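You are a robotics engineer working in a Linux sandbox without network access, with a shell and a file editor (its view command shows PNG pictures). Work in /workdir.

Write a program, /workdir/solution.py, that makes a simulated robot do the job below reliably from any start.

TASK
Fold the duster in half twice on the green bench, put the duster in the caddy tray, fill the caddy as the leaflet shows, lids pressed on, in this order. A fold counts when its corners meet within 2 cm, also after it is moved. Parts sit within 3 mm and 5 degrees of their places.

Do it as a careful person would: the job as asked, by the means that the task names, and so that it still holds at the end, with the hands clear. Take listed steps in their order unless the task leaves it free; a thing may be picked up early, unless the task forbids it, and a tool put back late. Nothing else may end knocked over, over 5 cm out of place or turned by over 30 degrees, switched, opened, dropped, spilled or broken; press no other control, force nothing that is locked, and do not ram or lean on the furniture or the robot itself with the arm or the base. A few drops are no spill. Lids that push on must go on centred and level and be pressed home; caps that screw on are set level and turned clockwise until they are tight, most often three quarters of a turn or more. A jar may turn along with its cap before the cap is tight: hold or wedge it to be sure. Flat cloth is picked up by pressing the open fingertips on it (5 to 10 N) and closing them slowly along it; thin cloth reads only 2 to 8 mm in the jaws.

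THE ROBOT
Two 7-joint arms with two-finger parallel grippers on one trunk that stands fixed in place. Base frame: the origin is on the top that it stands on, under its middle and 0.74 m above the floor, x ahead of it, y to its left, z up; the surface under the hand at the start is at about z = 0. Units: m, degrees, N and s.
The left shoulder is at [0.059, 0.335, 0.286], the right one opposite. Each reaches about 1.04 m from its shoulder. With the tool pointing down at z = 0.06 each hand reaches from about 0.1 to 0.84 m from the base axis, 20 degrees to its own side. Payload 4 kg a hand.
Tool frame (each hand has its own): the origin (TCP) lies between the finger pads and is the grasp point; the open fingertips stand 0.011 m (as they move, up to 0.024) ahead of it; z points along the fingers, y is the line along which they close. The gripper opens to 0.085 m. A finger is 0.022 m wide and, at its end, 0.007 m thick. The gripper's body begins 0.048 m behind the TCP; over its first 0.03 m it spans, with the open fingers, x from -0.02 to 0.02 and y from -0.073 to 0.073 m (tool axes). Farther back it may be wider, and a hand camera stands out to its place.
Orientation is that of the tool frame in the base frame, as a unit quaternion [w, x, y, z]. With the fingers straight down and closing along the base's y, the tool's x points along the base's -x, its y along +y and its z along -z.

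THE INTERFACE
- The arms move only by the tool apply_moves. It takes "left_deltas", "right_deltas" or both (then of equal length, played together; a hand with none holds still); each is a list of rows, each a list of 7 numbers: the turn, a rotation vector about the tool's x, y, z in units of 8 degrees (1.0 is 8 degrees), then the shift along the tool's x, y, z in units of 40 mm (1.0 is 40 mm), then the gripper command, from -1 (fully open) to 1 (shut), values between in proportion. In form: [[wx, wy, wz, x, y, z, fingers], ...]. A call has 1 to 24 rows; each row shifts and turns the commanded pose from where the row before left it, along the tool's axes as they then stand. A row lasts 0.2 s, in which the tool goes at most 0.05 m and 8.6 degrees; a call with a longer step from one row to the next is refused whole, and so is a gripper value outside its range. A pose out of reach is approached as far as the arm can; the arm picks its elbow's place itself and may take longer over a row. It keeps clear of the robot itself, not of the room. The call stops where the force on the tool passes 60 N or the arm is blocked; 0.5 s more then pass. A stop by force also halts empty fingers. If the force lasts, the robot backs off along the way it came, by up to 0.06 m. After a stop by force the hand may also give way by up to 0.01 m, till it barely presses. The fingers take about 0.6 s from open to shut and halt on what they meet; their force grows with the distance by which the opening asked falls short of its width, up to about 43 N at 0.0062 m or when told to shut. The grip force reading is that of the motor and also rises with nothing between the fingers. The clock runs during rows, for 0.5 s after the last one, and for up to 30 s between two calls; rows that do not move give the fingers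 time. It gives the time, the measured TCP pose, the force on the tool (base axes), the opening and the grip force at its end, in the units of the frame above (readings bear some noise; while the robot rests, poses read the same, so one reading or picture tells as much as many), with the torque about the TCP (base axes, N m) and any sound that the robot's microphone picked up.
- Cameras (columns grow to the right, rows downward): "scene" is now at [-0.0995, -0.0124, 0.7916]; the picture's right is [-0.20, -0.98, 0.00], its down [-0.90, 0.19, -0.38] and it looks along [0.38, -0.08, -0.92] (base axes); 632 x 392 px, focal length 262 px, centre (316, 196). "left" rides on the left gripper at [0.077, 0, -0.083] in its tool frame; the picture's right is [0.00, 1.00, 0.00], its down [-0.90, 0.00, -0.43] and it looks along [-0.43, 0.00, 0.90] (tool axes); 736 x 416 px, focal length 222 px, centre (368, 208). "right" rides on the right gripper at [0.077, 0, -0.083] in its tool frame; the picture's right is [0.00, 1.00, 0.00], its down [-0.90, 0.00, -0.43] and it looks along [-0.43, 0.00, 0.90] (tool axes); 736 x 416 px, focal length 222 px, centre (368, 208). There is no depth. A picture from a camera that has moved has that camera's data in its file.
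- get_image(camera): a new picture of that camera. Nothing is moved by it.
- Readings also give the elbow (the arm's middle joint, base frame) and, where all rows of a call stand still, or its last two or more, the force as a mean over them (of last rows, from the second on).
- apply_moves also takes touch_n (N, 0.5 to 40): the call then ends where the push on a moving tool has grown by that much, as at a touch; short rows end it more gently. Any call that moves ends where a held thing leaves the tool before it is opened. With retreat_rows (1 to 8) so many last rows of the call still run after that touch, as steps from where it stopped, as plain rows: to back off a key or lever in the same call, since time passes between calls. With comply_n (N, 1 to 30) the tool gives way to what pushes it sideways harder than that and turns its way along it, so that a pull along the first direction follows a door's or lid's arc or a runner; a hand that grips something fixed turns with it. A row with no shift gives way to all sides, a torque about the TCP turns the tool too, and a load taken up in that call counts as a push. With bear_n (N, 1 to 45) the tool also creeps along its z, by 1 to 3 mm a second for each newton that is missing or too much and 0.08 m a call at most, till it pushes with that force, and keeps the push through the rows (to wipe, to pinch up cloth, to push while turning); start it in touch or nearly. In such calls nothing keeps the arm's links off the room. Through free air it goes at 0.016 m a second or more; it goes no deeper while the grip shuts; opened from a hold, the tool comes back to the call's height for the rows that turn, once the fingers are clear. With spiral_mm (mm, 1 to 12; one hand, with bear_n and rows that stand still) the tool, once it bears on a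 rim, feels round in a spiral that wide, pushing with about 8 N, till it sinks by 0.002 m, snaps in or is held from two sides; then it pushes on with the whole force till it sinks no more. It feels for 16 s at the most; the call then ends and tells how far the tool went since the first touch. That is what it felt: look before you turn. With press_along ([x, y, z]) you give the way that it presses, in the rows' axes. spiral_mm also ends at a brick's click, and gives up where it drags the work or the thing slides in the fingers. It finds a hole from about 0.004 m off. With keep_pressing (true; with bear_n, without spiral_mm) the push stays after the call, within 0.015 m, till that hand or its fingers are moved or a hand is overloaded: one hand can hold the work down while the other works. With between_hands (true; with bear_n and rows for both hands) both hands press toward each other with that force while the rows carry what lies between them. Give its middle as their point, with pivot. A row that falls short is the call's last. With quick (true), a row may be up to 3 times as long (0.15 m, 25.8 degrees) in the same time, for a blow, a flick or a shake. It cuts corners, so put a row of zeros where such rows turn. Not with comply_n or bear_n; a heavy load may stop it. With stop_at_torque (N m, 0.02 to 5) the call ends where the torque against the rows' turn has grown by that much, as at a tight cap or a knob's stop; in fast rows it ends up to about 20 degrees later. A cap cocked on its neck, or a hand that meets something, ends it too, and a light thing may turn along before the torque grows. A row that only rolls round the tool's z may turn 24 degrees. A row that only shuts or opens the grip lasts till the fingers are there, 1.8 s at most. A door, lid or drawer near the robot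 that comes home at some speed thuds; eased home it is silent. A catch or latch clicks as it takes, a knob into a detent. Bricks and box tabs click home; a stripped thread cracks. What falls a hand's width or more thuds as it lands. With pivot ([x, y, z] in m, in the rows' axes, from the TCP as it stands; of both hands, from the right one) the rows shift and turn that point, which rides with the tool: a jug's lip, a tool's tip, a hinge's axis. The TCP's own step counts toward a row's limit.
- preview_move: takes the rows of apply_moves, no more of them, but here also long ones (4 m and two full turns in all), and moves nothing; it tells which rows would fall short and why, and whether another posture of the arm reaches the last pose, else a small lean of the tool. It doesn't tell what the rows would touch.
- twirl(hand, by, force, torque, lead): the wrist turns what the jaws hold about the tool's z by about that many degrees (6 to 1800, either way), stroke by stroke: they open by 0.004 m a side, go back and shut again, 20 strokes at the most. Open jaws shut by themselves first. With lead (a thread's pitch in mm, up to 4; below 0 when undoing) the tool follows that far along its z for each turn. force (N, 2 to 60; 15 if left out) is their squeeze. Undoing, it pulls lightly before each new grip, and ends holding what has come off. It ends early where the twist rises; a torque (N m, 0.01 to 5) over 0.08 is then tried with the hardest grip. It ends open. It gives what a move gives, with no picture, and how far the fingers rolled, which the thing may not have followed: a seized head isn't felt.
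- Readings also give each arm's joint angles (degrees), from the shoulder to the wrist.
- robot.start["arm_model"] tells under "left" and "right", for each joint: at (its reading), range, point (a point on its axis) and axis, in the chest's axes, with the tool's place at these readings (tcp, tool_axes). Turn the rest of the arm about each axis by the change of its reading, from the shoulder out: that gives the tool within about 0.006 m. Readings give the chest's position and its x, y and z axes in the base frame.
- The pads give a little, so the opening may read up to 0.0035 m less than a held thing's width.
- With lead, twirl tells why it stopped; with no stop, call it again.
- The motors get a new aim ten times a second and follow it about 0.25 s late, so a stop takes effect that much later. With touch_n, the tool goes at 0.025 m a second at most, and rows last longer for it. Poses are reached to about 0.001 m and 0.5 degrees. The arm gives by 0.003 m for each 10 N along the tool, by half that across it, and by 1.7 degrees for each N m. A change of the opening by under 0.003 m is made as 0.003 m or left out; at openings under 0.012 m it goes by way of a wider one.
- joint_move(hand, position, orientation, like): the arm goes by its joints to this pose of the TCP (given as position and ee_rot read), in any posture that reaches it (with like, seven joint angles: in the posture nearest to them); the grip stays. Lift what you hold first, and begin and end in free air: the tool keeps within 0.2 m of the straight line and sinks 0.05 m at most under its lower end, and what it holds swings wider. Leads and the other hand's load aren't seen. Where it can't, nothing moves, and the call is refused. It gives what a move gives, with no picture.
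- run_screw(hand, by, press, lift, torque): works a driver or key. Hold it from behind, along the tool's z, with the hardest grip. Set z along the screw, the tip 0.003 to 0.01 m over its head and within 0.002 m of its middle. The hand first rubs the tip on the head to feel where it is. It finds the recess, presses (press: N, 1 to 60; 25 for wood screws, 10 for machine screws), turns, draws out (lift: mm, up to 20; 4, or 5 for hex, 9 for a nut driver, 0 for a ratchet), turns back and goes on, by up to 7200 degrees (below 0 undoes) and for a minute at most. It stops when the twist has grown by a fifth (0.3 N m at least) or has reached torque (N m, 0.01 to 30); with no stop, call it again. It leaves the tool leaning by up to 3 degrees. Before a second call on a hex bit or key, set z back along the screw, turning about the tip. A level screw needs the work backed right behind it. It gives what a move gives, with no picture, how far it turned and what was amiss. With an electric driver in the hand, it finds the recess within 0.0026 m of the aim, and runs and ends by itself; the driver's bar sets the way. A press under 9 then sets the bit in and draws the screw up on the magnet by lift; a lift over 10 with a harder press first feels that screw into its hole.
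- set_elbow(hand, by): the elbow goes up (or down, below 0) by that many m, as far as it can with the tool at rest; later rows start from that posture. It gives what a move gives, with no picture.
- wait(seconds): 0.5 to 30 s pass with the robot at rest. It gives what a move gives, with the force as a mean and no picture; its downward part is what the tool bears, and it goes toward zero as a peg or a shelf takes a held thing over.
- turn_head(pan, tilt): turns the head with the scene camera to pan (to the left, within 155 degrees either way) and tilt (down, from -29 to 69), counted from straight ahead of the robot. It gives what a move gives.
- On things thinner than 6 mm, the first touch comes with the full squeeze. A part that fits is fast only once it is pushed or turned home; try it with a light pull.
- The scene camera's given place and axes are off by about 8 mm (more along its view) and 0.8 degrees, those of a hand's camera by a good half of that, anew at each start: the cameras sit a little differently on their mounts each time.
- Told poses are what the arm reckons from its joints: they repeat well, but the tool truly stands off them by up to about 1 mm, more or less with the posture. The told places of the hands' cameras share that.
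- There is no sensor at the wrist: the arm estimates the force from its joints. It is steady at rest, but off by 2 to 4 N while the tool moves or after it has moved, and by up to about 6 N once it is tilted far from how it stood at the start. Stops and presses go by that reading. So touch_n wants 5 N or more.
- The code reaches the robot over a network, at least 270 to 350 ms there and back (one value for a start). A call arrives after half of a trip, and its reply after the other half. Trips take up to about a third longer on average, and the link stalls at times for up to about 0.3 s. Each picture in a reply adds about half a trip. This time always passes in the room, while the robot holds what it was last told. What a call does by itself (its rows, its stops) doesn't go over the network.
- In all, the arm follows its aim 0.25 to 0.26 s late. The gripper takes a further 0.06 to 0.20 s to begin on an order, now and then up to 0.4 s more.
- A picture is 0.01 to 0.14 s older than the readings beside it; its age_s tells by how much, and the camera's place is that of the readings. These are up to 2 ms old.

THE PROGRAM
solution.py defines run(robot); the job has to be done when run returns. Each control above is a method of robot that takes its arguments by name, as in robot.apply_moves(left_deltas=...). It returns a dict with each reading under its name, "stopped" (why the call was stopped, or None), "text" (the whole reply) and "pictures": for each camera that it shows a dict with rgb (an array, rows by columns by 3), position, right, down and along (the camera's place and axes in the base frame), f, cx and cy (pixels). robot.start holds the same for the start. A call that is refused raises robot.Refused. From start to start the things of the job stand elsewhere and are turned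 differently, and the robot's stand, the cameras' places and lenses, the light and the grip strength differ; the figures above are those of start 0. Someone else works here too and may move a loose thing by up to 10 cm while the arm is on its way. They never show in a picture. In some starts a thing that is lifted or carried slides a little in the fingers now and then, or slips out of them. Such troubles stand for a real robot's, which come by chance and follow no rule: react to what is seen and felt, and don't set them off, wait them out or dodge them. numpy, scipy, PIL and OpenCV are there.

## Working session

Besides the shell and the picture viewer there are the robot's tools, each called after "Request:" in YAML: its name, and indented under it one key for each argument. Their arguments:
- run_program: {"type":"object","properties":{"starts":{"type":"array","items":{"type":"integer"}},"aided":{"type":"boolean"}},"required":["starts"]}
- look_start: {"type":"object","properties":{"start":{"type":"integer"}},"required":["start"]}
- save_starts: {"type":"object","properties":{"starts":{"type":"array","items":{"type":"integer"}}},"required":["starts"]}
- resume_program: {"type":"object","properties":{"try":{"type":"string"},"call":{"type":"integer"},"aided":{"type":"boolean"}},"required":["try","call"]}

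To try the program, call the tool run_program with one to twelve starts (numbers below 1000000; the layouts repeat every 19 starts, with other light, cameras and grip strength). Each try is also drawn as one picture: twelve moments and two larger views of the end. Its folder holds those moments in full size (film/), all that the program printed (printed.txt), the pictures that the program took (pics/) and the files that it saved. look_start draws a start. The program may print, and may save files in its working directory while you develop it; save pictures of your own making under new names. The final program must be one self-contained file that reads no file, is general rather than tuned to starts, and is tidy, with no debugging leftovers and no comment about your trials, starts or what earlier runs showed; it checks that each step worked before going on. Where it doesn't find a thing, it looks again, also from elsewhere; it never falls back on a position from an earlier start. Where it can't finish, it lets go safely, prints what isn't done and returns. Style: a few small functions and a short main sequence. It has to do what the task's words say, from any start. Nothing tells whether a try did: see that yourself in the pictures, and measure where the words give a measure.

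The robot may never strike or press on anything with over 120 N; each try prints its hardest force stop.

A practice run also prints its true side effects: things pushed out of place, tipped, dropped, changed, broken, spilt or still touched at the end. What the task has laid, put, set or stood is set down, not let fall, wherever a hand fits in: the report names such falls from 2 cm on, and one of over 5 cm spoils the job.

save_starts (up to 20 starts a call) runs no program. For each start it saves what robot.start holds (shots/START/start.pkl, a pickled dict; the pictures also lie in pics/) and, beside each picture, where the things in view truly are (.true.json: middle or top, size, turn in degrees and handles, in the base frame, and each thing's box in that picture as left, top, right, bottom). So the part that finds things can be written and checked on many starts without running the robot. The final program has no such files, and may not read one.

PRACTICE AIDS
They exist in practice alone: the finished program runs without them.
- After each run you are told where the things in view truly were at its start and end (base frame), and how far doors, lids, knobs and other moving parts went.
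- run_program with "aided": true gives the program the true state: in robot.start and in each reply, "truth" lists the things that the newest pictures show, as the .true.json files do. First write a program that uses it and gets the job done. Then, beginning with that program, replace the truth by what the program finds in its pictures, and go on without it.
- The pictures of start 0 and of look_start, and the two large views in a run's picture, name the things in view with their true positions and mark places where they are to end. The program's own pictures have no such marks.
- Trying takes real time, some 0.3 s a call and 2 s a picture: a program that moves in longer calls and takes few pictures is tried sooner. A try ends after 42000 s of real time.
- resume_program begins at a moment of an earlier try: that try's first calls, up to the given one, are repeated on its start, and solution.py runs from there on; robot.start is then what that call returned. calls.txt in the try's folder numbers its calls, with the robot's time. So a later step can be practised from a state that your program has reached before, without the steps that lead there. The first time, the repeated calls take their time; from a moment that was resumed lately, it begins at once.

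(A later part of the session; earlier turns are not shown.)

```bash
cd /workdir && cat src/80_cloth_see.py
```

```text
# ---------------------------------------------------------------- seeing the duster

SIDE = 0.292
CELL = 0.001


@dataclass
class Corner:
    """A corner of the duster's outline, with the directions of the two sides that leave it."""
    point: np.ndarray
    sides: np.ndarray
    hemmed: bool = False

    def sides_by(self, direction):
        """Its sides, first the one that runs more nearly in this direction."""
        return self.sides[np.argsort(-self.sides @ direction)]


class TopView:
    """The duster seen from straight above. What is not at the given height shifts between pictures and drops out."""

    def __init__(self, pictures, middle, reach=0.3, height=0.002):
        steps = np.arange(-reach, reach, CELL)
        self.origin = level(middle, height) - [reach, reach, 0]
        grid = level(middle, height) + np.stack(np.meshgrid(steps, steps, [0], indexing="ij"), -1)[:, :, 0]
        pixels = [p.project(grid) for p in pictures]
        seen = np.array([grown(p.free, -2)[p.cells(px)] for p, px in zip(pictures, pixels)])
        rgb = np.array([sample(cv2.GaussianBlur(p.rgb, (0, 0), 0.5), px) for p, px in zip(pictures, pixels)])
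        warmth = np.where(seen, (np.maximum(rgb[..., 0], 1.22 * rgb[..., 1]) + 0.04) / (rgb[..., 2] + 0.04), 9).min(axis=0)
        beside = ndimage.minimum_filter(cv2.blur(warmth, (5, 5)), 13)
        warm = (warmth > np.minimum(1.15 + 0.72 * beside, 2.45)) & grown(grown(warmth > 2.45, -2), 7) & seen.any(axis=0)
        red = rgb @ np.float32([1.67, -2.4, 1.15]) / (rgb[..., 0] + 0.15)    # nothing for any mix of yellow and green
        found = blobs(grown(grown(warm, -1), 1), 600)
        if not found:
            raise Trouble("the duster is not in view")
        self.mask = ndimage.binary_fill_holes(grown(grown(found[0], 4), -4))
        self.whole = np.pad(seen.any(axis=0)[3:-3, 3:-3], 3)[grown(self.mask, 3)].all()
        self.seen = seen.any(axis=0)
        self.flat_hem = np.where(seen, red, 1).min(axis=0)
        self.any_hem = np.where(seen, red, 0).max(axis=0)
        self.middle = self.points(np.argwhere(self.mask)).mean(axis=0)
        self.area = self.mask.sum() * CELL ** 2
        ring = max(cv2.findContours(self.mask.astype(np.uint8), cv2.RETR_EXTERNAL, cv2.CHAIN_APPROX_NONE)[0], key=len)
        ring = ndimage.gaussian_filter1d(self.points(ring[:, 0, ::-1]), 1.5, axis=0, mode="wrap")
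        run = np.r_[0, np.cumsum(norm(np.diff(ring, axis=0)))]
        self.outline = np.transpose([np.interp(np.arange(0, run[-1], CELL), run, column) for column in ring.T])

    def points(self, cells):
        return self.origin + np.c_[cells * CELL, np.zeros(len(cells))]

    def at(self, image, points):
        return sample(image, (points - self.origin)[..., 1::-1] / CELL)

    def corner(self, i, near, far):
        """Where the outline's stretches from near to far cells before and after its point i meet."""
        ends = self.outline[(i + np.array([[near, far], [-near, -far]])) % len(self.outline)]
        sides = unit(ends[:, 1] - ends[:, 0])
        along = np.linalg.lstsq(sides.T * [1, -1], ends[1, 0] - ends[0, 0], rcond=None)[0]
        return Corner(ends[0, 0] + along[0] * sides[0], sides)

    def corner_towards(self, direction):
        return self.corner(np.argmax(self.outline @ direction), 14, 45)

    @cached_property
    def corners(self):
        """The outline's right-angled corners. A hemmed one is a true corner of the cloth that lies flat on the bench."""
        steps = unit(self.outline - np.roll(self.outline, 12, axis=0))
        bend = np.cross(steps, np.roll(steps, -12, axis=0))[:, 2]
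        corners = []
        for i in np.flatnonzero((bend > 0.75) & (bend == ndimage.maximum_filter1d(bend, 25, mode="wrap"))):
            corner = self.corner(i, 5, 19)
            along, depth = np.meshgrid(np.arange(0.005, 0.02, 0.002), np.arange(0.001, 0.006, 0.001))
            hem = [self.at(self.flat_hem, corner.point + along[..., None] * a + depth[..., None] * b).max(axis=0).mean()
                   for a, b in (corner.sides, corner.sides[::-1])]
            if abs(angle_between(*corner.sides) - 95) < 18 and norm(corner.point - self.outline[i]) < 0.006:
                corners.append(replace(corner, hemmed=min(hem) > max(0.22, 0.65 * max(hem))))
        return corners

    @cached_property
    def quad(self):
        """Where four straight sides fitted to the outline meet: near right, near left, far left and far right."""
        centre, _, angle = cv2.minAreaRect(np.float32(self.outline[:, :2] / CELL))
        local = ((self.outline - level(centre) * CELL) @ turn(Z, (angle + 45) % 90 - 45))[:, :2]
        local /= local.max(axis=0)
        lines = []
        for k, sign in ((1, -1), (0, -1), (1, 1), (0, 1)):
            side = self.outline[(sign * local[:, k] > np.abs(local[:, 1 - k])) & (np.abs(local[:, 1 - k]) < 0.85)]
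            dx, dy, x, y = cv2.fitLine(np.float32(side[:, :2] / CELL), cv2.DIST_HUBER, 0, 0.01, 0.01).ravel()
            lines.append(np.cross((x, y, 1), (dx, dy, 0)))
        meetings = np.cross(lines, np.roll(lines, -1, axis=0))
        return meetings / meetings[:, 2:] * [CELL, CELL, 0]

    @property
    def size(self):
        """The lengths of the near, left, far and right side."""
        return norm(np.roll(self.quad, -1, axis=0) - self.quad)

    @property
    def blunt(self):
        """How much each corner falls short of the straight sides."""
        return norm(self.outline[:, None, :2] - self.quad[:, :2]).min(axis=0)

    @property
    def waviness(self):
        """How far the outline strays from the straight sides, away from the corners."""
        ends = np.roll(self.quad, -1, axis=0)
        off = np.abs(np.cross(unit(ends - self.quad), self.outline[:, None] - ends)[..., 2]).min(axis=1)
        return off[norm(self.outline[:, None] - self.quad).min(axis=1) > 0.03].max(initial=0)

    def hem_depth(self):
        """How far inside the outline a hem lies at most."""
        depth = ndimage.distance_transform_edt(self.mask)[self.any_hem > 0.25]
        return np.sort(np.r_[np.zeros(20), depth])[-20] * CELL

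    def folds(self):
        """The outward normals of the outline wherever it shows no hem, one for each millimetre."""
        normals = np.cross(unit(np.roll(self.outline, -4, axis=0) - np.roll(self.outline, 4, axis=0)), Z)
        hem = np.max([self.at(self.any_hem, self.outline - inset * normals) for inset in np.arange(-0.002, 0.008, 0.001)], axis=0)
        return normals[hem < 0.2]

    def flat_from(self, edge, sides):
        """Whether a whole edge lies flat, and the sides that leave it in these directions do so to beyond their middles."""
        along, inward, steps = unit(edge[1] - edge[0]), unit(sides.sum(axis=0)), np.linspace(0, 1, 60)[:, None]

        def rim(image, inset):
            a, b = edge + inset * (inward + [along, -along])
            return self.at(image, np.concatenate([a + 0.165 * steps * sides[0], b + 0.165 * steps * sides[1], a + steps * (b - a)]))

        hem = np.max([rim(self.any_hem, inset) for inset in np.arange(-0.003, 0.009, 0.001)], axis=0)
        return (abs(norm(edge[1] - edge[0]) - SIDE) < 0.012 and np.abs(angle_between(sides, along) - 90).max() < 7
                and rim(self.mask, 0.008).min() > 0.5 > rim(self.mask, -0.008).max() and np.mean(hem > 0.2) > 0.92)

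    def middle_line(self):
        """The ends of the line for the first fold, if one half of the duster lies flat; else None."""
        halves = [(self.quad[edge], unit(self.quad[other] - self.quad[edge])) for edge, other in (([2, 3], [1, 0]), ([1, 0], [2, 3]))]
        for edge, sides in sorted(halves, key=lambda half: np.abs(half[1] @ unit(half[0][1] - half[0][0])).max()):
            if self.flat_from(edge, sides):
                return edge + SIDE / 2 * sides
        return None

    @cached_property
    def layers(self):
        """2 or 4 if the duster lies neatly folded once or twice; else None."""
        if self.waviness < 0.012 and self.hem_depth() < 0.02:
            for layers, sizes in ((2, (1, 1, 2, 2)), (4, (1, 1, 1, 1))):
                if np.abs(np.sort(self.size) - np.multiply(sizes, SIDE / 2) - 0.003).max() < 0.02:
                    return layers
        return None
```

```bash
cd /workdir && cat src/10_geom.py src/20_arm.py src/30_rig.py
```

```text
import itertools
from contextlib import suppress
from dataclasses import dataclass, field, replace
from functools import cached_property

import cv2
import numpy as np
from numpy.linalg import inv
from scipy import ndimage, optimize
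from scipy.spatial.transform import Rotation, Slerp

X, Y, Z = np.eye(3)
HANDS = ("left", "right")


class Trouble(Exception):
    """A step did not work out."""


class Slipped(Trouble):
    """What the fingers held has left them."""


class NoRoom(Trouble):
    """A step cannot be made in this way; nothing has been touched."""


# ---------------------------------------------------------------- geometry

def norm(v):
    return np.linalg.norm(v, axis=-1)


def unit(v):
    v = np.asarray(v, float)
    return v / np.maximum(norm(v), 1e-12)[..., None]


def turn(axis, degrees):
    return Rotation.from_rotvec(unit(axis) * np.radians(degrees)).as_matrix()


def pose(position, rotation=np.eye(3)):
    frame = np.eye(4)
    frame[:3, :3], frame[:3, 3] = rotation, position
    return frame


def shifted(frame, by):
    moved = frame.copy()
    moved[..., :3, 3] += by
    return moved


def raised(frame, height):
    return shifted(frame, Z * max(height - frame[2, 3], 0))


def spun(degrees, axis=Z):
    return pose((0, 0, 0), turn(axis, degrees))


def about(point, motion):
    return pose(point) @ motion @ pose(-point)


def apply(frame, points):
    return np.asarray(points) @ np.swapaxes(frame[..., :3, :3], -1, -2) + (
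        frame[..., None, :3, 3] if frame.ndim > 2 else frame[:3, 3])


def turned_by(frame):
    return np.degrees(np.arccos(np.clip((np.trace(frame[..., :3, :3], axis1=-2, axis2=-1) - 1) / 2, -1, 1)))


def angle_between(a, b):
    return np.degrees(np.arccos(np.clip(np.sum(unit(a) * unit(b), -1), -1, 1)))


def heading(degrees):
    return turn(Z, degrees) @ X


def bearing(v):
    return np.degrees(np.arctan2(v[1], v[0]))


def level(point, height=0.0):
    return np.array([point[0], point[1], height])


def downward(yaw=0.0, lean=0.0, roll=0.0):
    """Tool axes with the fingers down. The camera looks towards `yaw`; `lean` tips the fingers that way too."""
    return Rotation.from_euler("ZXY", [yaw, roll, -lean], degrees=True).as_matrix() * [-1, 1, -1]


def spaced(frames, speed, spin, ease=True):
    """Cut a path of poses per hand into rows of 0.2 s that all hands play together."""
    legs = [np.maximum(norm(np.diff(f[:, :3, 3], axis=0)) / speed, np.degrees(Rotation.from_matrix(
        np.swapaxes(f[:-1, :3, :3], 1, 2) @ f[1:, :3, :3]).magnitude()) / spin) for f in frames]
    times = np.r_[0, np.cumsum(np.max(legs, axis=0) + 1e-5)]
    count = int(np.ceil(times[-1] / 0.2 * (4 / 3 if ease else 1)))
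    middle = np.arange(count) + 0.5
    pace = np.minimum(1, np.minimum(middle, count - middle) * 4 / count) if ease else np.ones(count)
    when = np.minimum(np.r_[0, np.cumsum(pace)] / pace.sum() * times[-1], times[-1])
    paths = []
    for f in frames:
        path = np.tile(np.eye(4), (count + 1, 1, 1))
        path[:, :3, :3] = Slerp(times, Rotation.from_matrix(f[:, :3, :3]))(when).as_matrix()
        path[:, :3, 3] = np.transpose([np.interp(when, times, f[:, k, 3]) for k in range(3)])
        paths.append(path)
    return paths


def rough_rows(*paths):
    """Paths cut finely enough to plan with."""
    return spaced([np.array([p[0], *p]) for p in paths], 0.15, 50, ease=False)


# ---------------------------------------------------------------- the arms and the room

FULL_OPEN = 0.085


def fingertip(opening):
    """How far the fingertips stand ahead of the TCP."""
    return float(np.interp(opening, [0, 0.02, 0.04, 0.06, 0.075, 0.085], [0.0245, 0.0242, 0.0227, 0.0195, 0.0153, 0.011]))


def hand_balls(opening):
    """The gripper and its camera as balls (x, y, z, radius) in the tool frame."""
    half, tip = opening / 2, fingertip(opening)
    finger = [(x, half + 0.004 + 0.12 * back, tip - 0.004 - back, 0.004 + 0.12 * back)
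              for back in (0, 0.008, 0.017, 0.027) for x in (-0.007 + 0.12 * back, 0.007 - 0.12 * back)]
    finger += [(0, half + 0.014, tip - 0.045, 0.015), (0, 0.034 + half / 2, tip - 0.07, 0.017),
               (0, 0.05, -0.078, 0.02), (0.05, 0.028, -0.16, 0.032), (0.085, 0.01, -0.09, 0.027)]
    finger = np.array(finger)
    return np.vstack([finger, finger * [1, -1, 1, 1], [(0, 0, -0.085, 0.039), (0, 0, -0.125, 0.042)]])


class Arm:
    """Kinematics of one arm; every method takes whole batches of joint angles."""

    def __init__(self, model, chest):
        self.zero = np.radians(model["at"])
        self.low, self.high = np.radians(model["range"]).T
        self.points, self.axes = np.add(model["point"], chest), unit(model["axis"])
        self.tool = pose(np.add(model["tcp"], chest), Rotation.from_matrix(np.transpose(model["tool_axes"])).as_matrix())
        self.twists = np.zeros((7, 4, 4))
        self.twists[:, :3, :3] = np.cross(np.eye(3), self.axes[:, None])
        self.twists[:, :3, 3] = np.cross(self.points, self.axes)

    def forward(self, q):
        angle = (q - self.zero)[..., None, None]
        links = np.eye(4) + np.sin(angle) * self.twists + (1 - np.cos(angle)) * (self.twists @ self.twists)
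        for i in range(1, 7):
            links[:, i] = links[:, i - 1] @ links[:, i]
        points = (links[..., :3, :3] @ self.points[..., None])[..., 0] + links[..., :3, 3]
        return links[:, 6] @ self.tool, points, (links[..., :3, :3] @ self.axes[..., None])[..., 0]

    def solve(self, goal, q, rounds):
        """Move the joints as little as possible towards the goal, as the arm itself does."""
        for _ in range(rounds):
            tool, points, axes = self.forward(q)
            twist = Rotation.from_matrix(goal[:3, :3] @ np.swapaxes(tool[:, :3, :3], 1, 2)).as_rotvec()
            error = np.c_[goal[:3, 3] - tool[:, :3, 3], 0.3 * twist]
            if norm(error).max() < 3e-4:
                break
            effect = np.concatenate([np.cross(axes, tool[:, None, :3, 3] - points), 0.3 * axes], axis=2)
            step = (effect @ np.linalg.solve(np.swapaxes(effect, 1, 2) @ effect + 1e-4 * np.eye(6), error[..., None]))[..., 0]
            q = np.clip(q + step / np.maximum(1, np.abs(step).max(1, keepdims=True) / 0.4), self.low, self.high)
        return q, norm(error) < 1e-3

    def postures(self, goal):
        """A spread of elbow-up postures that reach the goal."""
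        seeds = np.random.default_rng(0).uniform([-90, 10, -60, 60, -120, -20, -170], [90, 60, 60, 120, 120, 90, 170], (60, 7))
        q, reached = self.solve(goal, np.radians(seeds), 30)
        return q[reached & (self.forward(q)[1][:, 3, 2] > 0.33)]

    def slack(self, q):
        """Degrees left to the nearest joint stop or to the stretched elbow."""
        left = np.degrees(np.minimum(q - self.low, self.high - q))
        return (left - [8, 5, 8, 3, 8, 5, 8]).min(axis=-1).clip(max=np.degrees(q[..., 3]) - 18)

    def elbow_up(self, tools):
        """Shoulder, elbow and wrist for tool poses, with the elbow as high as it goes."""
        shoulder, wrist = self.points[1], apply(tools, [(0, 0, -0.31)])[:, 0]
        upper, fore = norm(self.points[[3, 5]] - self.points[[1, 3]])
        span, along = norm(wrist - shoulder)[:, None], unit(wrist - shoulder)
        ahead = (upper ** 2 - fore ** 2 + span ** 2) / (2 * span)
        aside = unit(Z - along[:, 2:] * along) * np.sqrt(np.maximum(upper ** 2 - ahead ** 2, 0))
        return np.stack([shoulder + 0 * wrist, shoulder + ahead * along + aside, wrist], axis=1)


def arm_balls(joints, tool, hand):
    """The links from shoulder over elbow to wrist, and the hand, as balls: centres per posture, and radii."""
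    ends = np.concatenate([joints, apply(tool, [(0, 0, -0.142)])], axis=1)
    share = np.linspace(0, 1, 7)[:, None]
    links = [ends[:, k, None] * (1 - share) + ends[:, k + 1, None] * share for k in range(3)]
    radii = np.r_[np.linspace(0.06, 0.072, 7), np.linspace(0.06, 0.046, 7), np.linspace(0.05, 0.045, 7), hand[:, 3]]
    return np.concatenate(links + [apply(tool, hand[:, :3])], axis=1), radii


def box_distance(points, low, high):
    outside = np.maximum(np.subtract(low, points), points - np.asarray(high))
    return norm(np.maximum(outside, 0)) + np.minimum(outside.max(axis=-1), 0)


@dataclass
class Room:
    """The furniture, which stands in a fixed way round the board, and the caddy on that board."""
    board: np.ndarray
    caddy: np.ndarray
    leaflet: tuple = (-0.33, 0.28)    # from where to where along the bench the leaflet may stand

    def distance(self, points):
        p, c = points - self.board[:3, 3], (points - self.caddy[:3, 3]) @ self.caddy[:3, :3]
        boxes = [(p, (0.028, -0.6, 0.66), (0.4, 0.49, 2)),                                                       # wall shelves
                 (p, (0.12, 0.42, 0.60), (0.4, 0.47, 2)), (p, (0.12, -0.44, 0.60), (0.4, -0.39, 2)),             # their brackets
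                 (p, (0.14, 0.77, -1), (0.4, 1.3, 0.27)), (p, (-0.2, 0.66, -1), (0.07, 0.75, 0.02)),             # the next table's things
                 (p, (-0.21, -0.283, -1), (0.11, 0.187, 0.012)), (c, (-0.098, -0.18, -1), (0.098, 0.0, 0.028)),  # board, deck
                 (c, (-0.098, -0.022, -1), (0.098, -0.016, 0.04)), (c, (-0.098, 0.174, -1), (0.098, 0.18, 0.04)),    # tray walls
                 (c, (-0.098, -0.022, -1), (-0.092, 0.18, 0.04)), (c, (0.092, -0.022, -1), (0.098, 0.18, 0.04)),
                 (p, (-1, -1, 0.3), (0.4, -0.56, 2)),                                                            # room for the elbow
                 (points, (-0.2, -0.045, -1), (0.05, 0.045, 1))]                                                 # the head's post
        leaflet = np.maximum(box_distance(p, (0.127, self.leaflet[0], -1), (0.4, self.leaflet[1], 0.27)),
                             (p - [0.127, 0, 0]) @ unit([-0.265, 0, 0.145]))
        return np.min([box_distance(*box) for box in boxes] + [leaflet, 0.37 - p[..., 0], p[..., 1] + 0.578, p[..., 2]], axis=0)


def ball_gap(centres, radii, others, other_radii):
    """Smallest gap between two sets of balls, per posture."""
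    square = (centres ** 2).sum(-1)[..., None] + (others ** 2).sum(-1)[..., None, :] - 2 * centres @ np.swapaxes(others, -1, -2)
    return (np.sqrt(np.maximum(square, 0)) - radii[:, None] - other_radii).min(axis=(-1, -2))


class Rig:
    """The robot with what it knows of its surroundings: it plans, moves and looks."""

    def __init__(self, robot):
        self.robot, self.state = robot, robot.start
        self.arms = {h: Arm(robot.start["arm_model"][h], robot.start["chest position"]) for h in HANDS}
        self.opening = dict.fromkeys(HANDS, FULL_OPEN)      # the opening last asked for
        self.mount = {}                                     # corrections before and after a camera's told place
        self.white = {}                                     # each camera's white balance
        self.room, self.parts, self.heard = None, [], []

    def tool(self, hand):
        w, x, y, z = self.state[hand + "_ee_rot"]
        return pose(self.state[hand + "_position"], Rotation.from_quat([x, y, z, w]).as_matrix())

    def joints(self, hand):
        return np.radians(self.state[hand + "_joint angles"])

    def width(self, hand):
        return self.state[hand + "_grip_width"]

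    def force(self, hand):
        return np.array(self.state[hand + "_wrist_force"])

    # planning

    def body(self, hand, q):
        tool, points, _ = self.arms[hand].forward(q)
        return arm_balls(points[:, [1, 3, 5]], tool, hand_balls(self.opening[hand]))

    def gaps(self, centres, radii, ignore=()):
        """Smallest gap from sets of balls to the room and the loose things."""
        distances = [self.room.distance(centres)]
        for part in self.parts:
            if part.frame is not None and part not in ignore:
                distances.append(part.shape.solids[0].distance(apply(inv(part.frame), centres)))
        return (np.min(distances, axis=0) - radii).min(axis=-1)

    def own_gaps(self, centres, radii):
        """Smallest gap from an arm to both shoulder columns and to itself."""
        columns = np.array([self.arms[h].points[1] - Z * z for h in HANDS for z in np.arange(0, 0.29, 0.04)])
        return np.minimum(ball_gap(centres[:, 11:], radii[11:], columns, np.full(len(columns), 0.056)),
                          ball_gap(centres[:, 21:], radii[21:], centres[:, :7], np.full(7, 0.055)))

    def clearance(self, hand, q, ignore=()):
        """Smallest gap to the room, the loose things and the robot itself, per posture. Parts or hands may be ignored."""
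        centres, radii = self.body(hand, q)
        gaps, other = [self.gaps(centres, radii, ignore), self.own_gaps(centres, radii)], HANDS[hand == "left"]
        if other not in ignore:
            gaps.append(ball_gap(centres, radii + 0.01, *self.body(other, self.joints(other)[None])))
        return np.min(gaps, axis=0)

    def stances(self, holds, square):
        """Poses for a series of holds, each of which gives per hand the place of the shut fingertips, yaw, lean and roll.

        As far as reach and room demand, a hand leans and rolls further, by the same all through; a square hand only leans.
        Also gives the worst shortfall, in metres."""
        hands, shut = list(holds[0]), hand_balls(0.02)[hand_balls(0.02)[:, 2] < -0.015]

        def poses(extra):
            return [np.array([pose(tip, downward(yaw, lean + more[0], roll + more[1])) @ pose(-Z * fingertip(0))
                              for tip, yaw, lean, roll in (hold[hand] for hold in holds)])
                    for hand, more in zip(hands, extra.reshape(-1, 2) * [1, not square])]

        def shortfalls(extra):
            bodies, short = [], []
            for hand, tools in zip(hands, poses(extra)):
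                joints = self.arms[hand].elbow_up(tools)
                centres, radii = arm_balls(joints, tools, shut)
                span = norm(joints[:, 2] - joints[:, 0])
                short += [span - 0.68, 0.31 - span, 0.012 - (self.room.distance(centres) - radii).min(axis=1)]
                bodies += [centres, radii]
            return np.maximum(short + ([0.03 - ball_gap(*bodies)] if len(hands) > 1 else []), 0).ravel()

        extra = optimize.least_squares(lambda x: np.r_[x, 5000 * shortfalls(x)], np.zeros(2 * len(hands)), max_nfev=40).x
        return [dict(zip(hands, frames)) for frames in zip(*poses(extra))], shortfalls(extra).max()

    def follow(self, hand, q, rows, gap, ignore=()):
        """Trace rows from each posture; gives the postures on the way and the joint slack (below 0: no good)."""
        arm, trace, fine = self.arms[hand], [q], np.ones(len(q), bool)
        for frame in rows[1:]:
            q = q.copy()
            if fine.any():
                q[fine], fine[fine] = arm.solve(frame, q[fine], 6)
            fine &= np.abs(q - trace[-1]).max(axis=1) < 0.45
            trace.append(q)
        trace, ramp = np.stack(trace, axis=1), 0.003 * (np.arange(len(rows)) - 2)
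        slack = np.where(fine, arm.slack(trace[:, 1:]).min(axis=1), -1)
        for i in np.flatnonzero(slack > 0):
            gaps = self.clearance(hand, trace[i], ignore)
            if (gaps < np.minimum(gap, np.minimum(gaps[0] + ramp, max(gaps[-1], 0.007) + ramp[::-1]))).any():
                slack[i] = -1
        return trace, slack

    def traces(self, hand, rows, ignore=()):
        """The ways in which the arm can play these rows, best first, and their merits."""
        arm, q = self.arms[hand], self.arms[hand].postures(rows[0])
        q = q[(arm.slack(q) > 0) & (self.clearance(hand, q, ignore) > 0.002)] if len(q) else q
        if len(q) == 0:
            return q[:, None], []
        trace, slack = self.follow(hand, q, rows, -0.002, ignore)
        elbows = arm.forward(trace.reshape(-1, 7))[1][:, 3].reshape(len(q), -1, 3)
        merit = (np.minimum(slack, 20) + 40 * elbows[:, 0, 2] + 400 * self.room.distance(elbows).min(axis=1).clip(max=0.125)
                 - 3 * np.abs(q - self.joints(hand)).max(axis=1))
        order = [i for i in np.argsort(-merit) if slack[i] > 0]
        return trace[order], merit[order]

    def way(self, hand, frames, ignore=()):
        """A clear way to the first pose, in a posture from which straight moves lead through the others, or None.

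        It has three parts: straight legs, postures to swing through, and straight legs again."""
        here, q, work = self.tool(hand), self.joints(hand)[None], rough_rows(frames)[0]
        for top in (0, 0.1, 0.135, 0.17, 0.22):
            legs = [raised(here, top), raised(frames[0], top), frames[0]]
            trace, slack = self.follow(hand, q, rough_rows([here, *legs])[0], 0.012)
            if slack[0] > 0 and self.follow(hand, trace[:, -1], work, -0.002, ignore)[1][0] > 2:
                return legs, [], []
        for start, end in ((0.15, 0.15), (0.15, 0), (0, 0.15), (0.25, 0.15)):
            trace, slack = self.follow(hand, q, rough_rows([here, raised(here, start)])[0], 0.012)
            goals = self.traces(hand, rough_rows([raised(frames[0], end), *frames])[0], ignore)[0][:, 0]
            if slack[0] > 0 and (swings := self.swing_route(hand, trace[0, -1], goals)):
                return [raised(here, start)], swings, [raised(frames[0], end), frames[0]]
        return None

    def paired_postures(self, paths):
        """Postures from which both arms can play their paths together without meeting."""
        options = [self.traces(h, rows, ignore=HANDS) for h, rows in zip(HANDS, rough_rows(*(paths[h] for h in HANDS)))]
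        bodies = [[self.body(h, trace[::2]) for trace in traces[:20]] for h, (traces, _) in zip(HANDS, options)]
        best, chosen = -np.inf, None
        for (i, left), (j, right) in itertools.product(*map(enumerate, bodies)):
            merit = options[0][1][i] + options[1][1][j]
            if merit + 30 > best and (gap := ball_gap(*left, *right).min()) > 0.012 and merit + min(500 * gap, 30) > best:
                best, chosen = merit + min(500 * gap, 30), {"left": options[0][0][i, 0], "right": options[1][0][j, 0]}
        return chosen

    def swing_route(self, hand, q, goals):
        """Postures, joined by clear joint moves, that lead from one to any of the goal postures."""
        if len(goals) == 0:
            return None
        arm, rng = self.arms[hand], np.random.default_rng(1)
        gaps = [self.clearance(hand, p[None])[0] for p in (q, goals[0])]

        def clear(a, b, margin):
            path = np.linspace(a, b, 3 + int(np.abs(b - a).max() / 0.06))
            away = np.minimum(np.abs(path - q).max(axis=1), np.abs(path[:, None] - np.array(goals)).max(axis=2).min(axis=1))
            return (self.clearance(hand, path) > np.minimum(margin, min(gaps) - 0.004 + 0.1 * away)).all()

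        for goal in goals[:8]:
            if clear(q, goal, 0.025):
                return [goal]
        for margin, attempt in itertools.product((0.025, 0.008), range(0, 400, 2)):
            goal = goals[attempt // 2 % min(4, len(goals))]
            middle = (q + goal) / 2 + np.radians([0, -15, 0, -10, 0, 0, 0])
            vias = [np.clip(middle + side * (goal - q) + rng.normal(0, 0.15 + attempt / 500, 7), arm.low + 0.2, arm.high - 0.2)
                    for side in ([0] if attempt < 100 else [-0.4, 0.4])]
            if all(clear(a, b, margin) for a, b in zip([q, *vias], [*vias, goal])):
                return [*vias, goal]
        return None

    # moving

    def command(self, hand):
        return 1 - 2 * self.opening[hand] / FULL_OPEN

    def play(self, rows, **options):
        """Run rows, and make sure that nothing cut them short but a touch or a seat that they felt for."""
        for first in range(0, len(next(iter(rows.values()))), 24):
            self.state = self.robot.apply_moves(
                **{h + "_deltas": np.asarray(r, float)[first:first + 24].tolist() for h, r in rows.items()}, **options)
            self.heard.append(str(self.state.get("heard")))
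            stop = self.state["stopped"] or next((f"{k}: {v}" for k, v in self.state.items() if "out of reach" in k), None)
            if stop and ("as much as was asked" in stop or "it sank" in stop):
                return True
            if stop:
                raise (Slipped if "left the tool" in stop else Trouble)(stop)
        return False

    def glide(self, paths, speed=0.15, spin=30, **options):
        """Move hands together along straight legs, starting and ending gently. Tells whether a touch ended it."""
        frames = spaced([np.array([self.tool(h), *p]) for h, p in paths.items()], speed, spin, ease="touch_n" not in options)
        rows = {}
        for hand, path in zip(paths, frames):
            steps = inv(path[:-1]) @ path[1:]
            rows[hand] = np.c_[Rotation.from_matrix(steps[:, :3, :3]).as_rotvec(degrees=True) / 8, steps[:, :3, 3] / 0.04,
                               np.full(len(steps), self.command(hand))]
        return self.play(rows, **options)

    def jaws(self, openings, rows=1, **options):
        """Bring the fingers to these openings, spread over so many rows."""
        moves = {}
        for hand, opening in openings.items():
            before = 1 - 2 * min(self.width(hand), FULL_OPEN) / FULL_OPEN
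            self.opening[hand] = opening
            moves[hand] = np.c_[np.zeros((rows, 6)), np.linspace(before, self.command(hand), rows + 1)[1:].clip(-1, 1)]
        self.play(moves, **options)

    def swing(self, hand, goal):
        """Go to a posture by the joints, in pieces short enough to stay near the straight line."""
        q = self.joints(hand)
        tools = self.arms[hand].forward(np.linspace(q, goal, 15))[0]
        line = np.linspace(tools[0, :3, 3], tools[-1, :3, 3], 15)
        if norm(tools[:, :3, 3] - line).max() > 0.14 or tools[:, 2, 3].min() < line[:, 2].min() - 0.035:
            self.swing(hand, (q + goal) / 2)
            return self.swing(hand, goal)
        x, y, z, w = Rotation.from_matrix(tools[-1, :3, :3]).as_quat().tolist()
        try:
            self.state = self.robot.joint_move(hand=hand, position=tools[-1, :3, 3].tolist(), orientation=[w, x, y, z],
                                               like=np.degrees(goal).tolist())
        except self.robot.Refused as refusal:
            raise Trouble(f"joint move refused: {refusal}") from None
        if self.state["stopped"]:
            raise Trouble(self.state["stopped"])

    def go(self, hand, way):
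        before, swings, after = way
        if len(before) and np.abs(np.array(before) - self.tool(hand)).max() > 0.002:
            self.glide({hand: before}, 0.2, 40)
        for q in swings:
            self.swing(hand, q)
        if len(after):
            self.glide({hand: after}, 0.2, 40)

    def travel(self, hand, *frames, ignore=()):
        """Go through free air to the first pose, ready to go on through the others."""
        if not (way := self.way(hand, frames, ignore)):
            raise NoRoom(f"the {hand} arm has no clear way to {frames[0][:3, 3].round(2)}")
        self.go(hand, way)

    def line_up(self, paths):
        """Bring one hand or both to the start of their paths."""
        if len(paths) == 1:
            return self.travel(*paths, *next(iter(paths.values())))
        goals = self.paired_postures(paths)
        for hand in HANDS:
            if not goals or not (swings := self.swing_route(hand, self.joints(hand), [goals[hand]])):
                raise NoRoom("the arms cannot work together there")
            self.go(hand, ([], swings, paths[hand][:1]))

    def settle(self, hand, frame, within=0.0005):
        """Take out what is left of the error after a move."""
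        for _ in range(3):
            error = inv(self.tool(hand)) @ frame
            if norm(error[:3, 3]) < within and Rotation.from_matrix(error[:3, :3]).magnitude() < 12 * within:
                return
            self.glide({hand: [frame]}, 0.05, 15)
```

```bash
cd /workdir && cat src/70_fill.py src/90_main.py; cat dev/notes.py; cat dev/cl.sh; cat dev/t_press.py; ls dev runs | head -150 | tr '\n' ' '
```

```text
# ---------------------------------------------------------------- filling the caddy

# Places to look from: x and y from the caddy's middle, height, yaw and lean.
SURVEY = {"right": [(0, -0.08, 0.17, 0, -10), (-0.11, -0.25, 0.2, 0, -12), (-0.05, -0.34, 0.18, -90, -15),
                    (-0.10, 0.02, 0.17, -90, -15), (-0.08, -0.10, 0.18, -180, 0)],
          "left": [(-0.07, 0.15, 0.17, 180, -15), (-0.05, 0.08, 0.17, 270, -15)]}
CLOSE = (10, 7, 5, 3, 3, 2, 2)


def view(rig, hand, place):
    rig.travel(hand, pose(rig.room.board[:3, 3] + place[:3], downward(*place[3:])))
    return look(rig, hand)


def survey(rig, parts, pictures=None):
    """Find these parts anew."""
    rig.jaws({HAND: FULL_OPEN})
    pictures = pictures or [view(rig, HAND, place) for place in SURVEY[HAND]]
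    track_caddy(rig, pictures, 0.005, (12, 9, 6, 4, 3, 2, 2))
    find_parts(rig, parts, pictures)
    for part in parts:
        if part.frame is not None and not part.seated(rig.room.caddy) and (rest := settled(rig, part, part.frame)) is not None:
            part.frame = rest
    log('  survey', rig.robot.n, [p.name for p in parts if p.frame is None])


def look_at(rig, part, spreads):
    """Fit a part's pose again to a close picture."""
    frame, quality = refine(part, part.frame, [look(rig, HAND)], spreads, CLOSE)
    note(rig, 'look', part, frame, quality, part.frame)
    if quality < 0.2:
        raise Trouble(f"the {part.name} is not where it should be")
    part.frame = frame


def take(rig, move):
    """From just above the part, look closely, close in and grip it."""
    part = move.part
    flat = settled(rig, part, part.frame) is not None
    look_at(rig, part, (0.004, 0.004, 1e-5, 1e-5, 1e-5, 0.1) if flat else (0.002, 0.002, 0.0005, 0.02, 0.02, 0.03))
    pick = part.frame @ move.grip
    rig.glide({HAND: [move.backed(pick, 0.8)]}, 0.08)
    if rig.glide({HAND: [pick]}, 0.025, touch_n=7) and norm(rig.tool(HAND)[:3, 3] - pick[:3, 3]) > 0.003:
        raise Trouble(f"the fingers met something beside the {part.name}")
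    rig.jaws({HAND: move.width - 0.008}, 6)
    log('  gripped', round(rig.width(HAND) - move.width, 4), rig.state['right_gripper_force'])
    if abs(rig.width(HAND) - move.width + 0.001) > 0.004:
        raise Trouble(f"the {part.name} is not in the fingers")
    grip = inv(part.frame) @ rig.tool(HAND)
    move.grip = shifted(grip, -grip[:3, 1] * (grip[:3, 1] @ grip[:3, 3]))


def check_grip(rig, move):
    """See how the part sits in the fingers, for it may have slid, and where the caddy is."""
    part, picture = move.part, look(rig, HAND)
    held = inv(move.grip)

    def moved(values):
        return about(part.middle(held), nudge(values)) @ held

    values, borne = fit_edges([(part.shape, picture)], lambda v: [rig.tool(HAND) @ moved(v)],
                              (0.003, 0.0003, 0.003, 0.003, 0.08, 0.003), CLOSE)
    log('  inhand', rig.robot.n, (values[:3] * 1000).round(1), np.degrees(values[4]).round(1), borne.round())
    note(rig, 'held', part, rig.tool(HAND) @ moved(values), 0, rig.tool(HAND) @ held)
    move.grip, part.frame = inv(moved(values)), rig.tool(HAND) @ moved(values)
    if move.homeward:
        before = rig.room.caddy
        if not track_caddy(rig, [picture]):
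            raise Trouble("the caddy is not where it was")
        move.goal = rig.room.caddy @ inv(before) @ move.goal


def put(rig, move):
    """Lower the part onto its goal, feeling for the pocket if it lands on the rim, and let go."""
    place = move.goal @ move.grip
    rig.settle(HAND, shifted(place, 0.016 * Z), 0.0003)
    touched = rig.glide({HAND: [shifted(place, -0.005 * Z)]}, 0.012, touch_n=6)
    log('  touched', touched, ((rig.tool(HAND) - place)[:3, 3] * 1000).round(1), rig.force(HAND))
    if move.homeward and rig.tool(HAND)[2, 3] - place[2, 3] > 0.005:
        rig.play({HAND: [[0] * 6 + [rig.command(HAND)]] * 4}, bear_n=10, spiral_mm=4, press_along=(-rig.tool(HAND)[2, :3]).tolist())
        log('  SPIRAL', ((rig.tool(HAND) - place)[:3, 3] * 1000).round(1), rig.force(HAND))
    rig.jaws({HAND: move.opening}, 4)
    rig.glide({HAND: [move.backed(rig.tool(HAND))]}, 0.08)
    move.part.frame = move.goal


def press_lid(rig, part):
    """Push a lid with the shut fingertips on its middle, harder and harder until it snaps on."""
    top = pose(apply(part.frame, Z * part.height) + Z * fingertip(0), downward(bearing(-rig.tool(HAND)[:3, 0])))
    rig.jaws({HAND: 0})
    rig.travel(HAND, shifted(top, 0.02 * Z), top, ignore=rig.parts)
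    rig.glide({HAND: [shifted(top, -0.004 * Z)]}, 0.012, touch_n=6)
    for force in (20, 30, 38, 45):
        rig.play({HAND: [[0] * 6 + [1]] * 8}, bear_n=force)
        log('  lid press', force, ((rig.tool(HAND) - top)[:3, 3] * 1000).round(1), rig.force(HAND))
        if "snap" in rig.heard:
            break
    rig.glide({HAND: [shifted(top, 0.03 * Z)]}, 0.05)
    if "snap" not in rig.heard:
        raise Trouble(f"the {part.name} has not snapped on")


def move_part(rig, part):
    """Make one move with a part: into its place, or into a better pose for that."""
    move, way = plan_move(rig, part)
    log(part.name, 'call', rig.robot.n, 't', rig.robot.t, 'home', move.homeward, 'tilt', round(angle_between(part.frame[:3, 2], Z)), 'pitch', [round(angle_between((f @ move.grip)[:3, 2], -Z)) for f in (part.frame, move.goal)], 'swings', len(way[1]))
    rig.jaws({HAND: move.opening})
    rig.go(HAND, way)
    take(rig, move)
    try:
        rig.glide({HAND: carry_path(rig, move, rig.tool(HAND))}, 0.12)
        check_grip(rig, move)
    except Trouble:
        if rig.width(HAND) > move.width - 0.005:
            rig.glide({HAND: [shifted(rig.tool(HAND), -0.15 * Z)]}, 0.025, touch_n=6)
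        raise
    put(rig, move)
    look_at(rig, part, (0.002, 0.002, 0.002, 0.05, 0.05, 0.05))
    if not move.homeward:
        part.frame = settled(rig, part, part.frame)
    elif part.seated(rig.room.caddy):
        part.frame = move.goal
    else:
        raise Trouble(f"the {part.name} does not sit in its place")


def let_go(rig, hand):
    """Open the fingers a little and lift the hand clear."""
    with suppress(Trouble):
        rig.jaws({hand: min(rig.width(hand) + 0.016, FULL_OPEN)}, 3)
    with suppress(Trouble):
        rig.glide({hand: [raised(rig.tool(hand), min(rig.tool(hand)[2, 3] + 0.07, 0.16))]}, 0.08)


def fit_part(rig, part):
    """Get a part into its place, and a lid pressed on."""
    rig.heard.clear()
    for _ in range(12):
        try:
            if part.frame is None:
                survey(rig, rig.parts[rig.parts.index(part):])
            elif not part.seated(rig.room.caddy):
                move_part(rig, part)
            else:
                return press_lid(rig, part) if part.name.endswith("lid") else None
        except Trouble as trouble:
            log('TROUBLE', trouble)
            print(f"{part.name}: {trouble}; trying again")
            part.frame = None
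            let_go(rig, HAND)
    raise Trouble(f"the {part.name} is not in its place")


# ---------------------------------------------------------------- the job

def spot_caddy(rig):
    """Roughly where the caddy is, by the head's camera."""
    for pan in (None, -20, 20, -55, 55):
        if pan:
            rig.state = rig.robot.turn_head(pan=pan, tilt=66)
        with suppress(Trouble):
            return search_station([look(rig, "scene")], (0.42, -0.1, 0), 0.3, 0.012)
    raise Trouble("the caddy is not in view")


def take_bearings(rig, hand, doubt):
    """Look at the caddy from several sides, to learn where it is and how the hand's camera sits. Gives the pictures."""
    for lower in (0, 0.015, -0.02):
        pictures, tools = zip(*[(view(rig, hand, np.subtract(place, (0, 0, lower, 0, 0))), rig.tool(hand)) for place in SURVEY[hand]])
        with suppress(Trouble):
            if doubt > 0.01:
                rig.room.caddy = search_station(pictures, rig.room.caddy[:3, 3], 0.04, 0.004)
            calibrate(rig, hand, pictures, tools, doubt)
            return pictures
    raise Trouble(f"the caddy is not clearly seen by the {hand} hand")


def look_round(rig):
    """Find the caddy, the leaflet and the parts. Gives where the duster is."""
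    caddy = spot_caddy(rig)
    rig.room, rig.parts = Room(caddy, caddy), leaflet_parts()
    duster = spot_duster(rig)
    rig.glide({h: [pose(level(rig.tool(h)[:3, 3], 0.24), downward())] for h in HANDS})
    rig.travel("left", pose(beside(rig, 0.4, 0.5) + 0.2 * Z, downward(0, -15)))
    pictures = take_bearings(rig, "right", 0.02)
    find_leaflet(rig.room, pictures)
    survey(rig, rig.parts, pictures)
    stand_back(rig, -0.3)
    take_bearings(rig, "left", 0.0005)
    rig.travel("left", pose(level(duster, 0.25) - 0.06 * Y, downward(200, -15)))
    return duster


def fill_caddy(rig):
    """Put every part in its place, in the leaflet's order."""
    stand_aside(rig)
    survey(rig, rig.parts)
    for part in rig.parts:
        fit_part(rig, part)
    pictures = [view(rig, HAND, place) for place in SURVEY[HAND]]
    track_caddy(rig, pictures)
    for part in rig.parts[2:]:
        frame, quality = refine(part, rig.room.caddy @ part.home, pictures, (0.002,) * 3 + (0.05,) * 3)
        note(rig, 'final ' + part.name, part, frame, quality, rig.room.caddy @ part.home)


def run(robot):
    robot = Spy(robot)  #dev
    rig, left_to_do = Rig(robot), "fold the duster and put it in the tray, fill the caddy"
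    try:
        do_duster(rig, look_round(rig))
        left_to_do = "fill the caddy"
        fill_caddy(rig)
        print("The duster lies folded in the tray and the caddy is filled.")
    except Trouble as trouble:
        log('END', trouble)
        put_down(rig)
        print(f"Not done: {left_to_do} ({trouble}).")
    except Exception: import traceback; log('CRASH', traceback.format_exc())  #dev
STARTS={0: [0.4246, 0.1769, 0.2967], 1: [0.4418, 0.1262, 0.2593], 2: [0.4563, 0.056, 0.2677], 3: [0.4394, 0.1358, 0.2863], 4: [0.4511, 0.089, 0.2742], 5: [0.4522, 0.0832, 0.3067], 6: [0.3758, 0.0249, 0.2672], 7: [0.4154, 0.1979, 0.2984], 8: [0.3738, 0.0318, 0.3255], 9: [0.4453, 0.1134, 0.2506], 10: [0.5443, 0.2646, 0.2614], 11: [0.4461, 0.1124, 0.2299], 12: [0.5435, 0.009, 0.3041], 13: [0.4335, 0.1531, 0.2801], 14: [0.5361, 0.0898, 0.2304], 15: [0.3685, 0.0771, 0.3325], 16: [0.4225, 0.181, 0.3017], 17: [0.4461, 0.1124, 0.2301], 18: [0.5351, 0.0937, 0.2929]}
def which(rig): return min(STARTS,key=lambda s:norm(np.subtract(STARTS[s],rig.robot.start['left_position'])))
def mm(a): return str(np.round(np.array(a)*1000).astype(int).tolist()).replace(', ',',')
def tc(rig):
    t=true_things(rig,'duster') if rig.robot.truth else None
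    return (np.array(t[0]['own_corners']),t[0]) if t else (None,None)
def cnote(rig,tag,hands,cam='left'):
    if not rig.robot.truth: return
    rig.robot.get_image(camera=cam); C,t=tc(rig)
    if C is None: return
    log('   ',tag,rig.robot.n,[rig.width(h) for h in hands],mm(C-tips_of(rig,list(hands))[0]*[1,1,0]))
def vnote(rig,view):
    C,t=tc(rig); s=''; layers=view.layers
    if C is not None:
        D=norm(C[:,None]-C); s=f"open {t['lies_open']} "
        if layers==2: s+='GAP '+mm([np.sort(D[i])[1] for i in (1,3)])+' z'+mm(C[:,2])
        elif layers==4 or D.max()<.08: s+='GAP '+mm(D.max())+' '+mm(C-C[2]*[1,1,0])
        elif t['lies_open']>.8: s+='off '+mm([norm((C-q)[:,:2]).min() for q in view.quad])+' z'+mm(C[:,2])
        else: s+=' '.join(f"{np.argmin(norm(C-c.point))}{'h' if c.hemmed else '-'}{norm(C-c.point).min()*1000:.0f}" for c in view.corners)
    log('VIEW',rig.robot.n,'t',round(rig.robot.t),'L',layers,mm(view.middle[:2]-[0,rig.room.board[1,3]]),*([mm(view.size),'bl',mm(view.blunt),'w',mm(view.waviness),'hem',mm(view.hem_depth())] if view.waviness<.03 else []),s)
def truth_of(rig,part,m):
    T=rig.robot.truth or []; T=T['things'] if isinstance(T,dict) else T
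    T=[t for t in T if t['name'].split()[-1]==part.name.split()[-1] and t['name'].split()[0] in('small','polish','shine') and ('bottle' not in part.name or part.name in t['name'])]
    return min(T,key=lambda t:norm(m-t['centre'])) if T else None
def note(rig,tag,part,frame,q,ref):
    m=part.middle(frame); T=truth_of(rig,part,m)
    log(' ',tag,rig.robot.n,'q',round(q,2),'d',((m-part.middle(ref))*1000).round(1),'ang',round(angle_between(frame[:3,2],ref[:3,2]),1),*(['true-est',((T['centre']-m)*1000).round(1),'tilt',T['tilt']] if T else []))
#!/bin/bash
# cl.sh run start [n] : compact cloth log
dev/lg.sh $1 $2 220 | awk '/^VIEW/{on=1} /^  caddy \[/{if(on) exit} on' | grep -vE "agree|leans|^  shut|slid" | sed -E 's/ t [0-9]+ / /; s/^ +//; s/0\.00/./g; s/L None //; s/ open 0?/ o/' | uniq | head -${3:-30} | cut -c1-${4:-170}
import sys,glob,pickle,numpy as np; sys.path.insert(0,'/workdir/dev')
from rec import calls
from scipy.spatial.transform import Rotation as R
for run in sorted(sum([glob.glob(f'runs/{r}_start*') for r in sys.argv[1:]],[])):
    C=calls(run); out=[]; st=None
    for i,(n,kw,d) in enumerate(C):
        if n=='apply_moves' and kw.get('bear_n') and 'right_deltas' not in kw and kw['left_deltas'][0][6]<.5 and kw['left_deltas'][-1][6]==1 and st['right_grip_width']<.012:
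            def low(d):
                w,x,y,z=d['left_ee_rot']; M=R.from_quat([x,y,z,w]).as_matrix(); return 1000*(d['left_position'][2]+M[2,2]*.0245-.011*abs(M[2,0]))
            e=C[i+1][2]; out.append(f"F{kw['bear_n']} z0 {low(st):.1f} z {low(d):.1f} {low(e):.1f} f0 {st['left_wrist_force'][2]} f {d['left_wrist_force'][2]} w {e['left_grip_width']*1000:.1f} r {e['right_grip_width']*1000:.1f} dt {d['time_s']-st['time_s']:.1f}")
        if 'left_position' in d: st=d
    if out: print(run[5:],' | '.join(out[:2]))
dev: base0.py build.sh cl.sh cloth_notes.py crops.py devlib.py dry.sh dups.py ed.py exp1.py exp10.py exp11.py exp12.py exp13.py exp14.py exp2.py exp3.py exp4.py exp5.py exp6.py exp7.py exp8.py exp9.py exp_base.py f2.sh g.py kin0.py lg.sh m.py mont.py notes.py off.py old_85_flip.py old_85_sled.py old_85_v2.py old_85_v5.py old_85_v6.py old_85_v7.py queue.txt rec.py t_any.py t_cal.py t_close.py t_col.py t_drag.py t_dry.py t_exp10.py t_exp2.py t_exp3.py t_exp5.py t_f1.py t_film.py t_flat.py t_grip.py t_lay.py t_lay2.py t_layout.py t_lean.py t_parts.py t_pinch.py t_plan.py t_press.py t_rel.py t_rims.py t_shape.py t_top.py t_track.py t_views.py t_zoom.py tidy.py truth_tab.py why.py  runs: 002_start0 003_start0 004_start0 005_start0 005_start1 005_start16 005_start5 006_start0 007_start2 008_start0 008_start1 008_start5 009_start0 009_start1 009_start5 010_start0 010_start1 010_start5 010_start9 011_start5 012_start0 012_start1 012_start2 012_start3 012_start5 012_start9 013_start0 013_start1 013_start10 013_start13 013_start15 013_start16 013_start3 013_start5 013_start6 013_start8 014_start0 014_start6 015_start20 015_start21 015_start23 015_start26 015_start27 015_start28 015_start30 015_start31 015_start33 015_start34 015_start36 015_start37 016_start0 016_start1 016_start10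 016_start2 016_start3 016_start5 016_start7 016_start9 017_start0 018_start0 019_start7 020_start0 020_start1 020_start10 020_start11 020_start12 020_start2 020_start3 020_start4 020_start5 020_start6 020_start8 020_start9 021_start0 021_start1 
```

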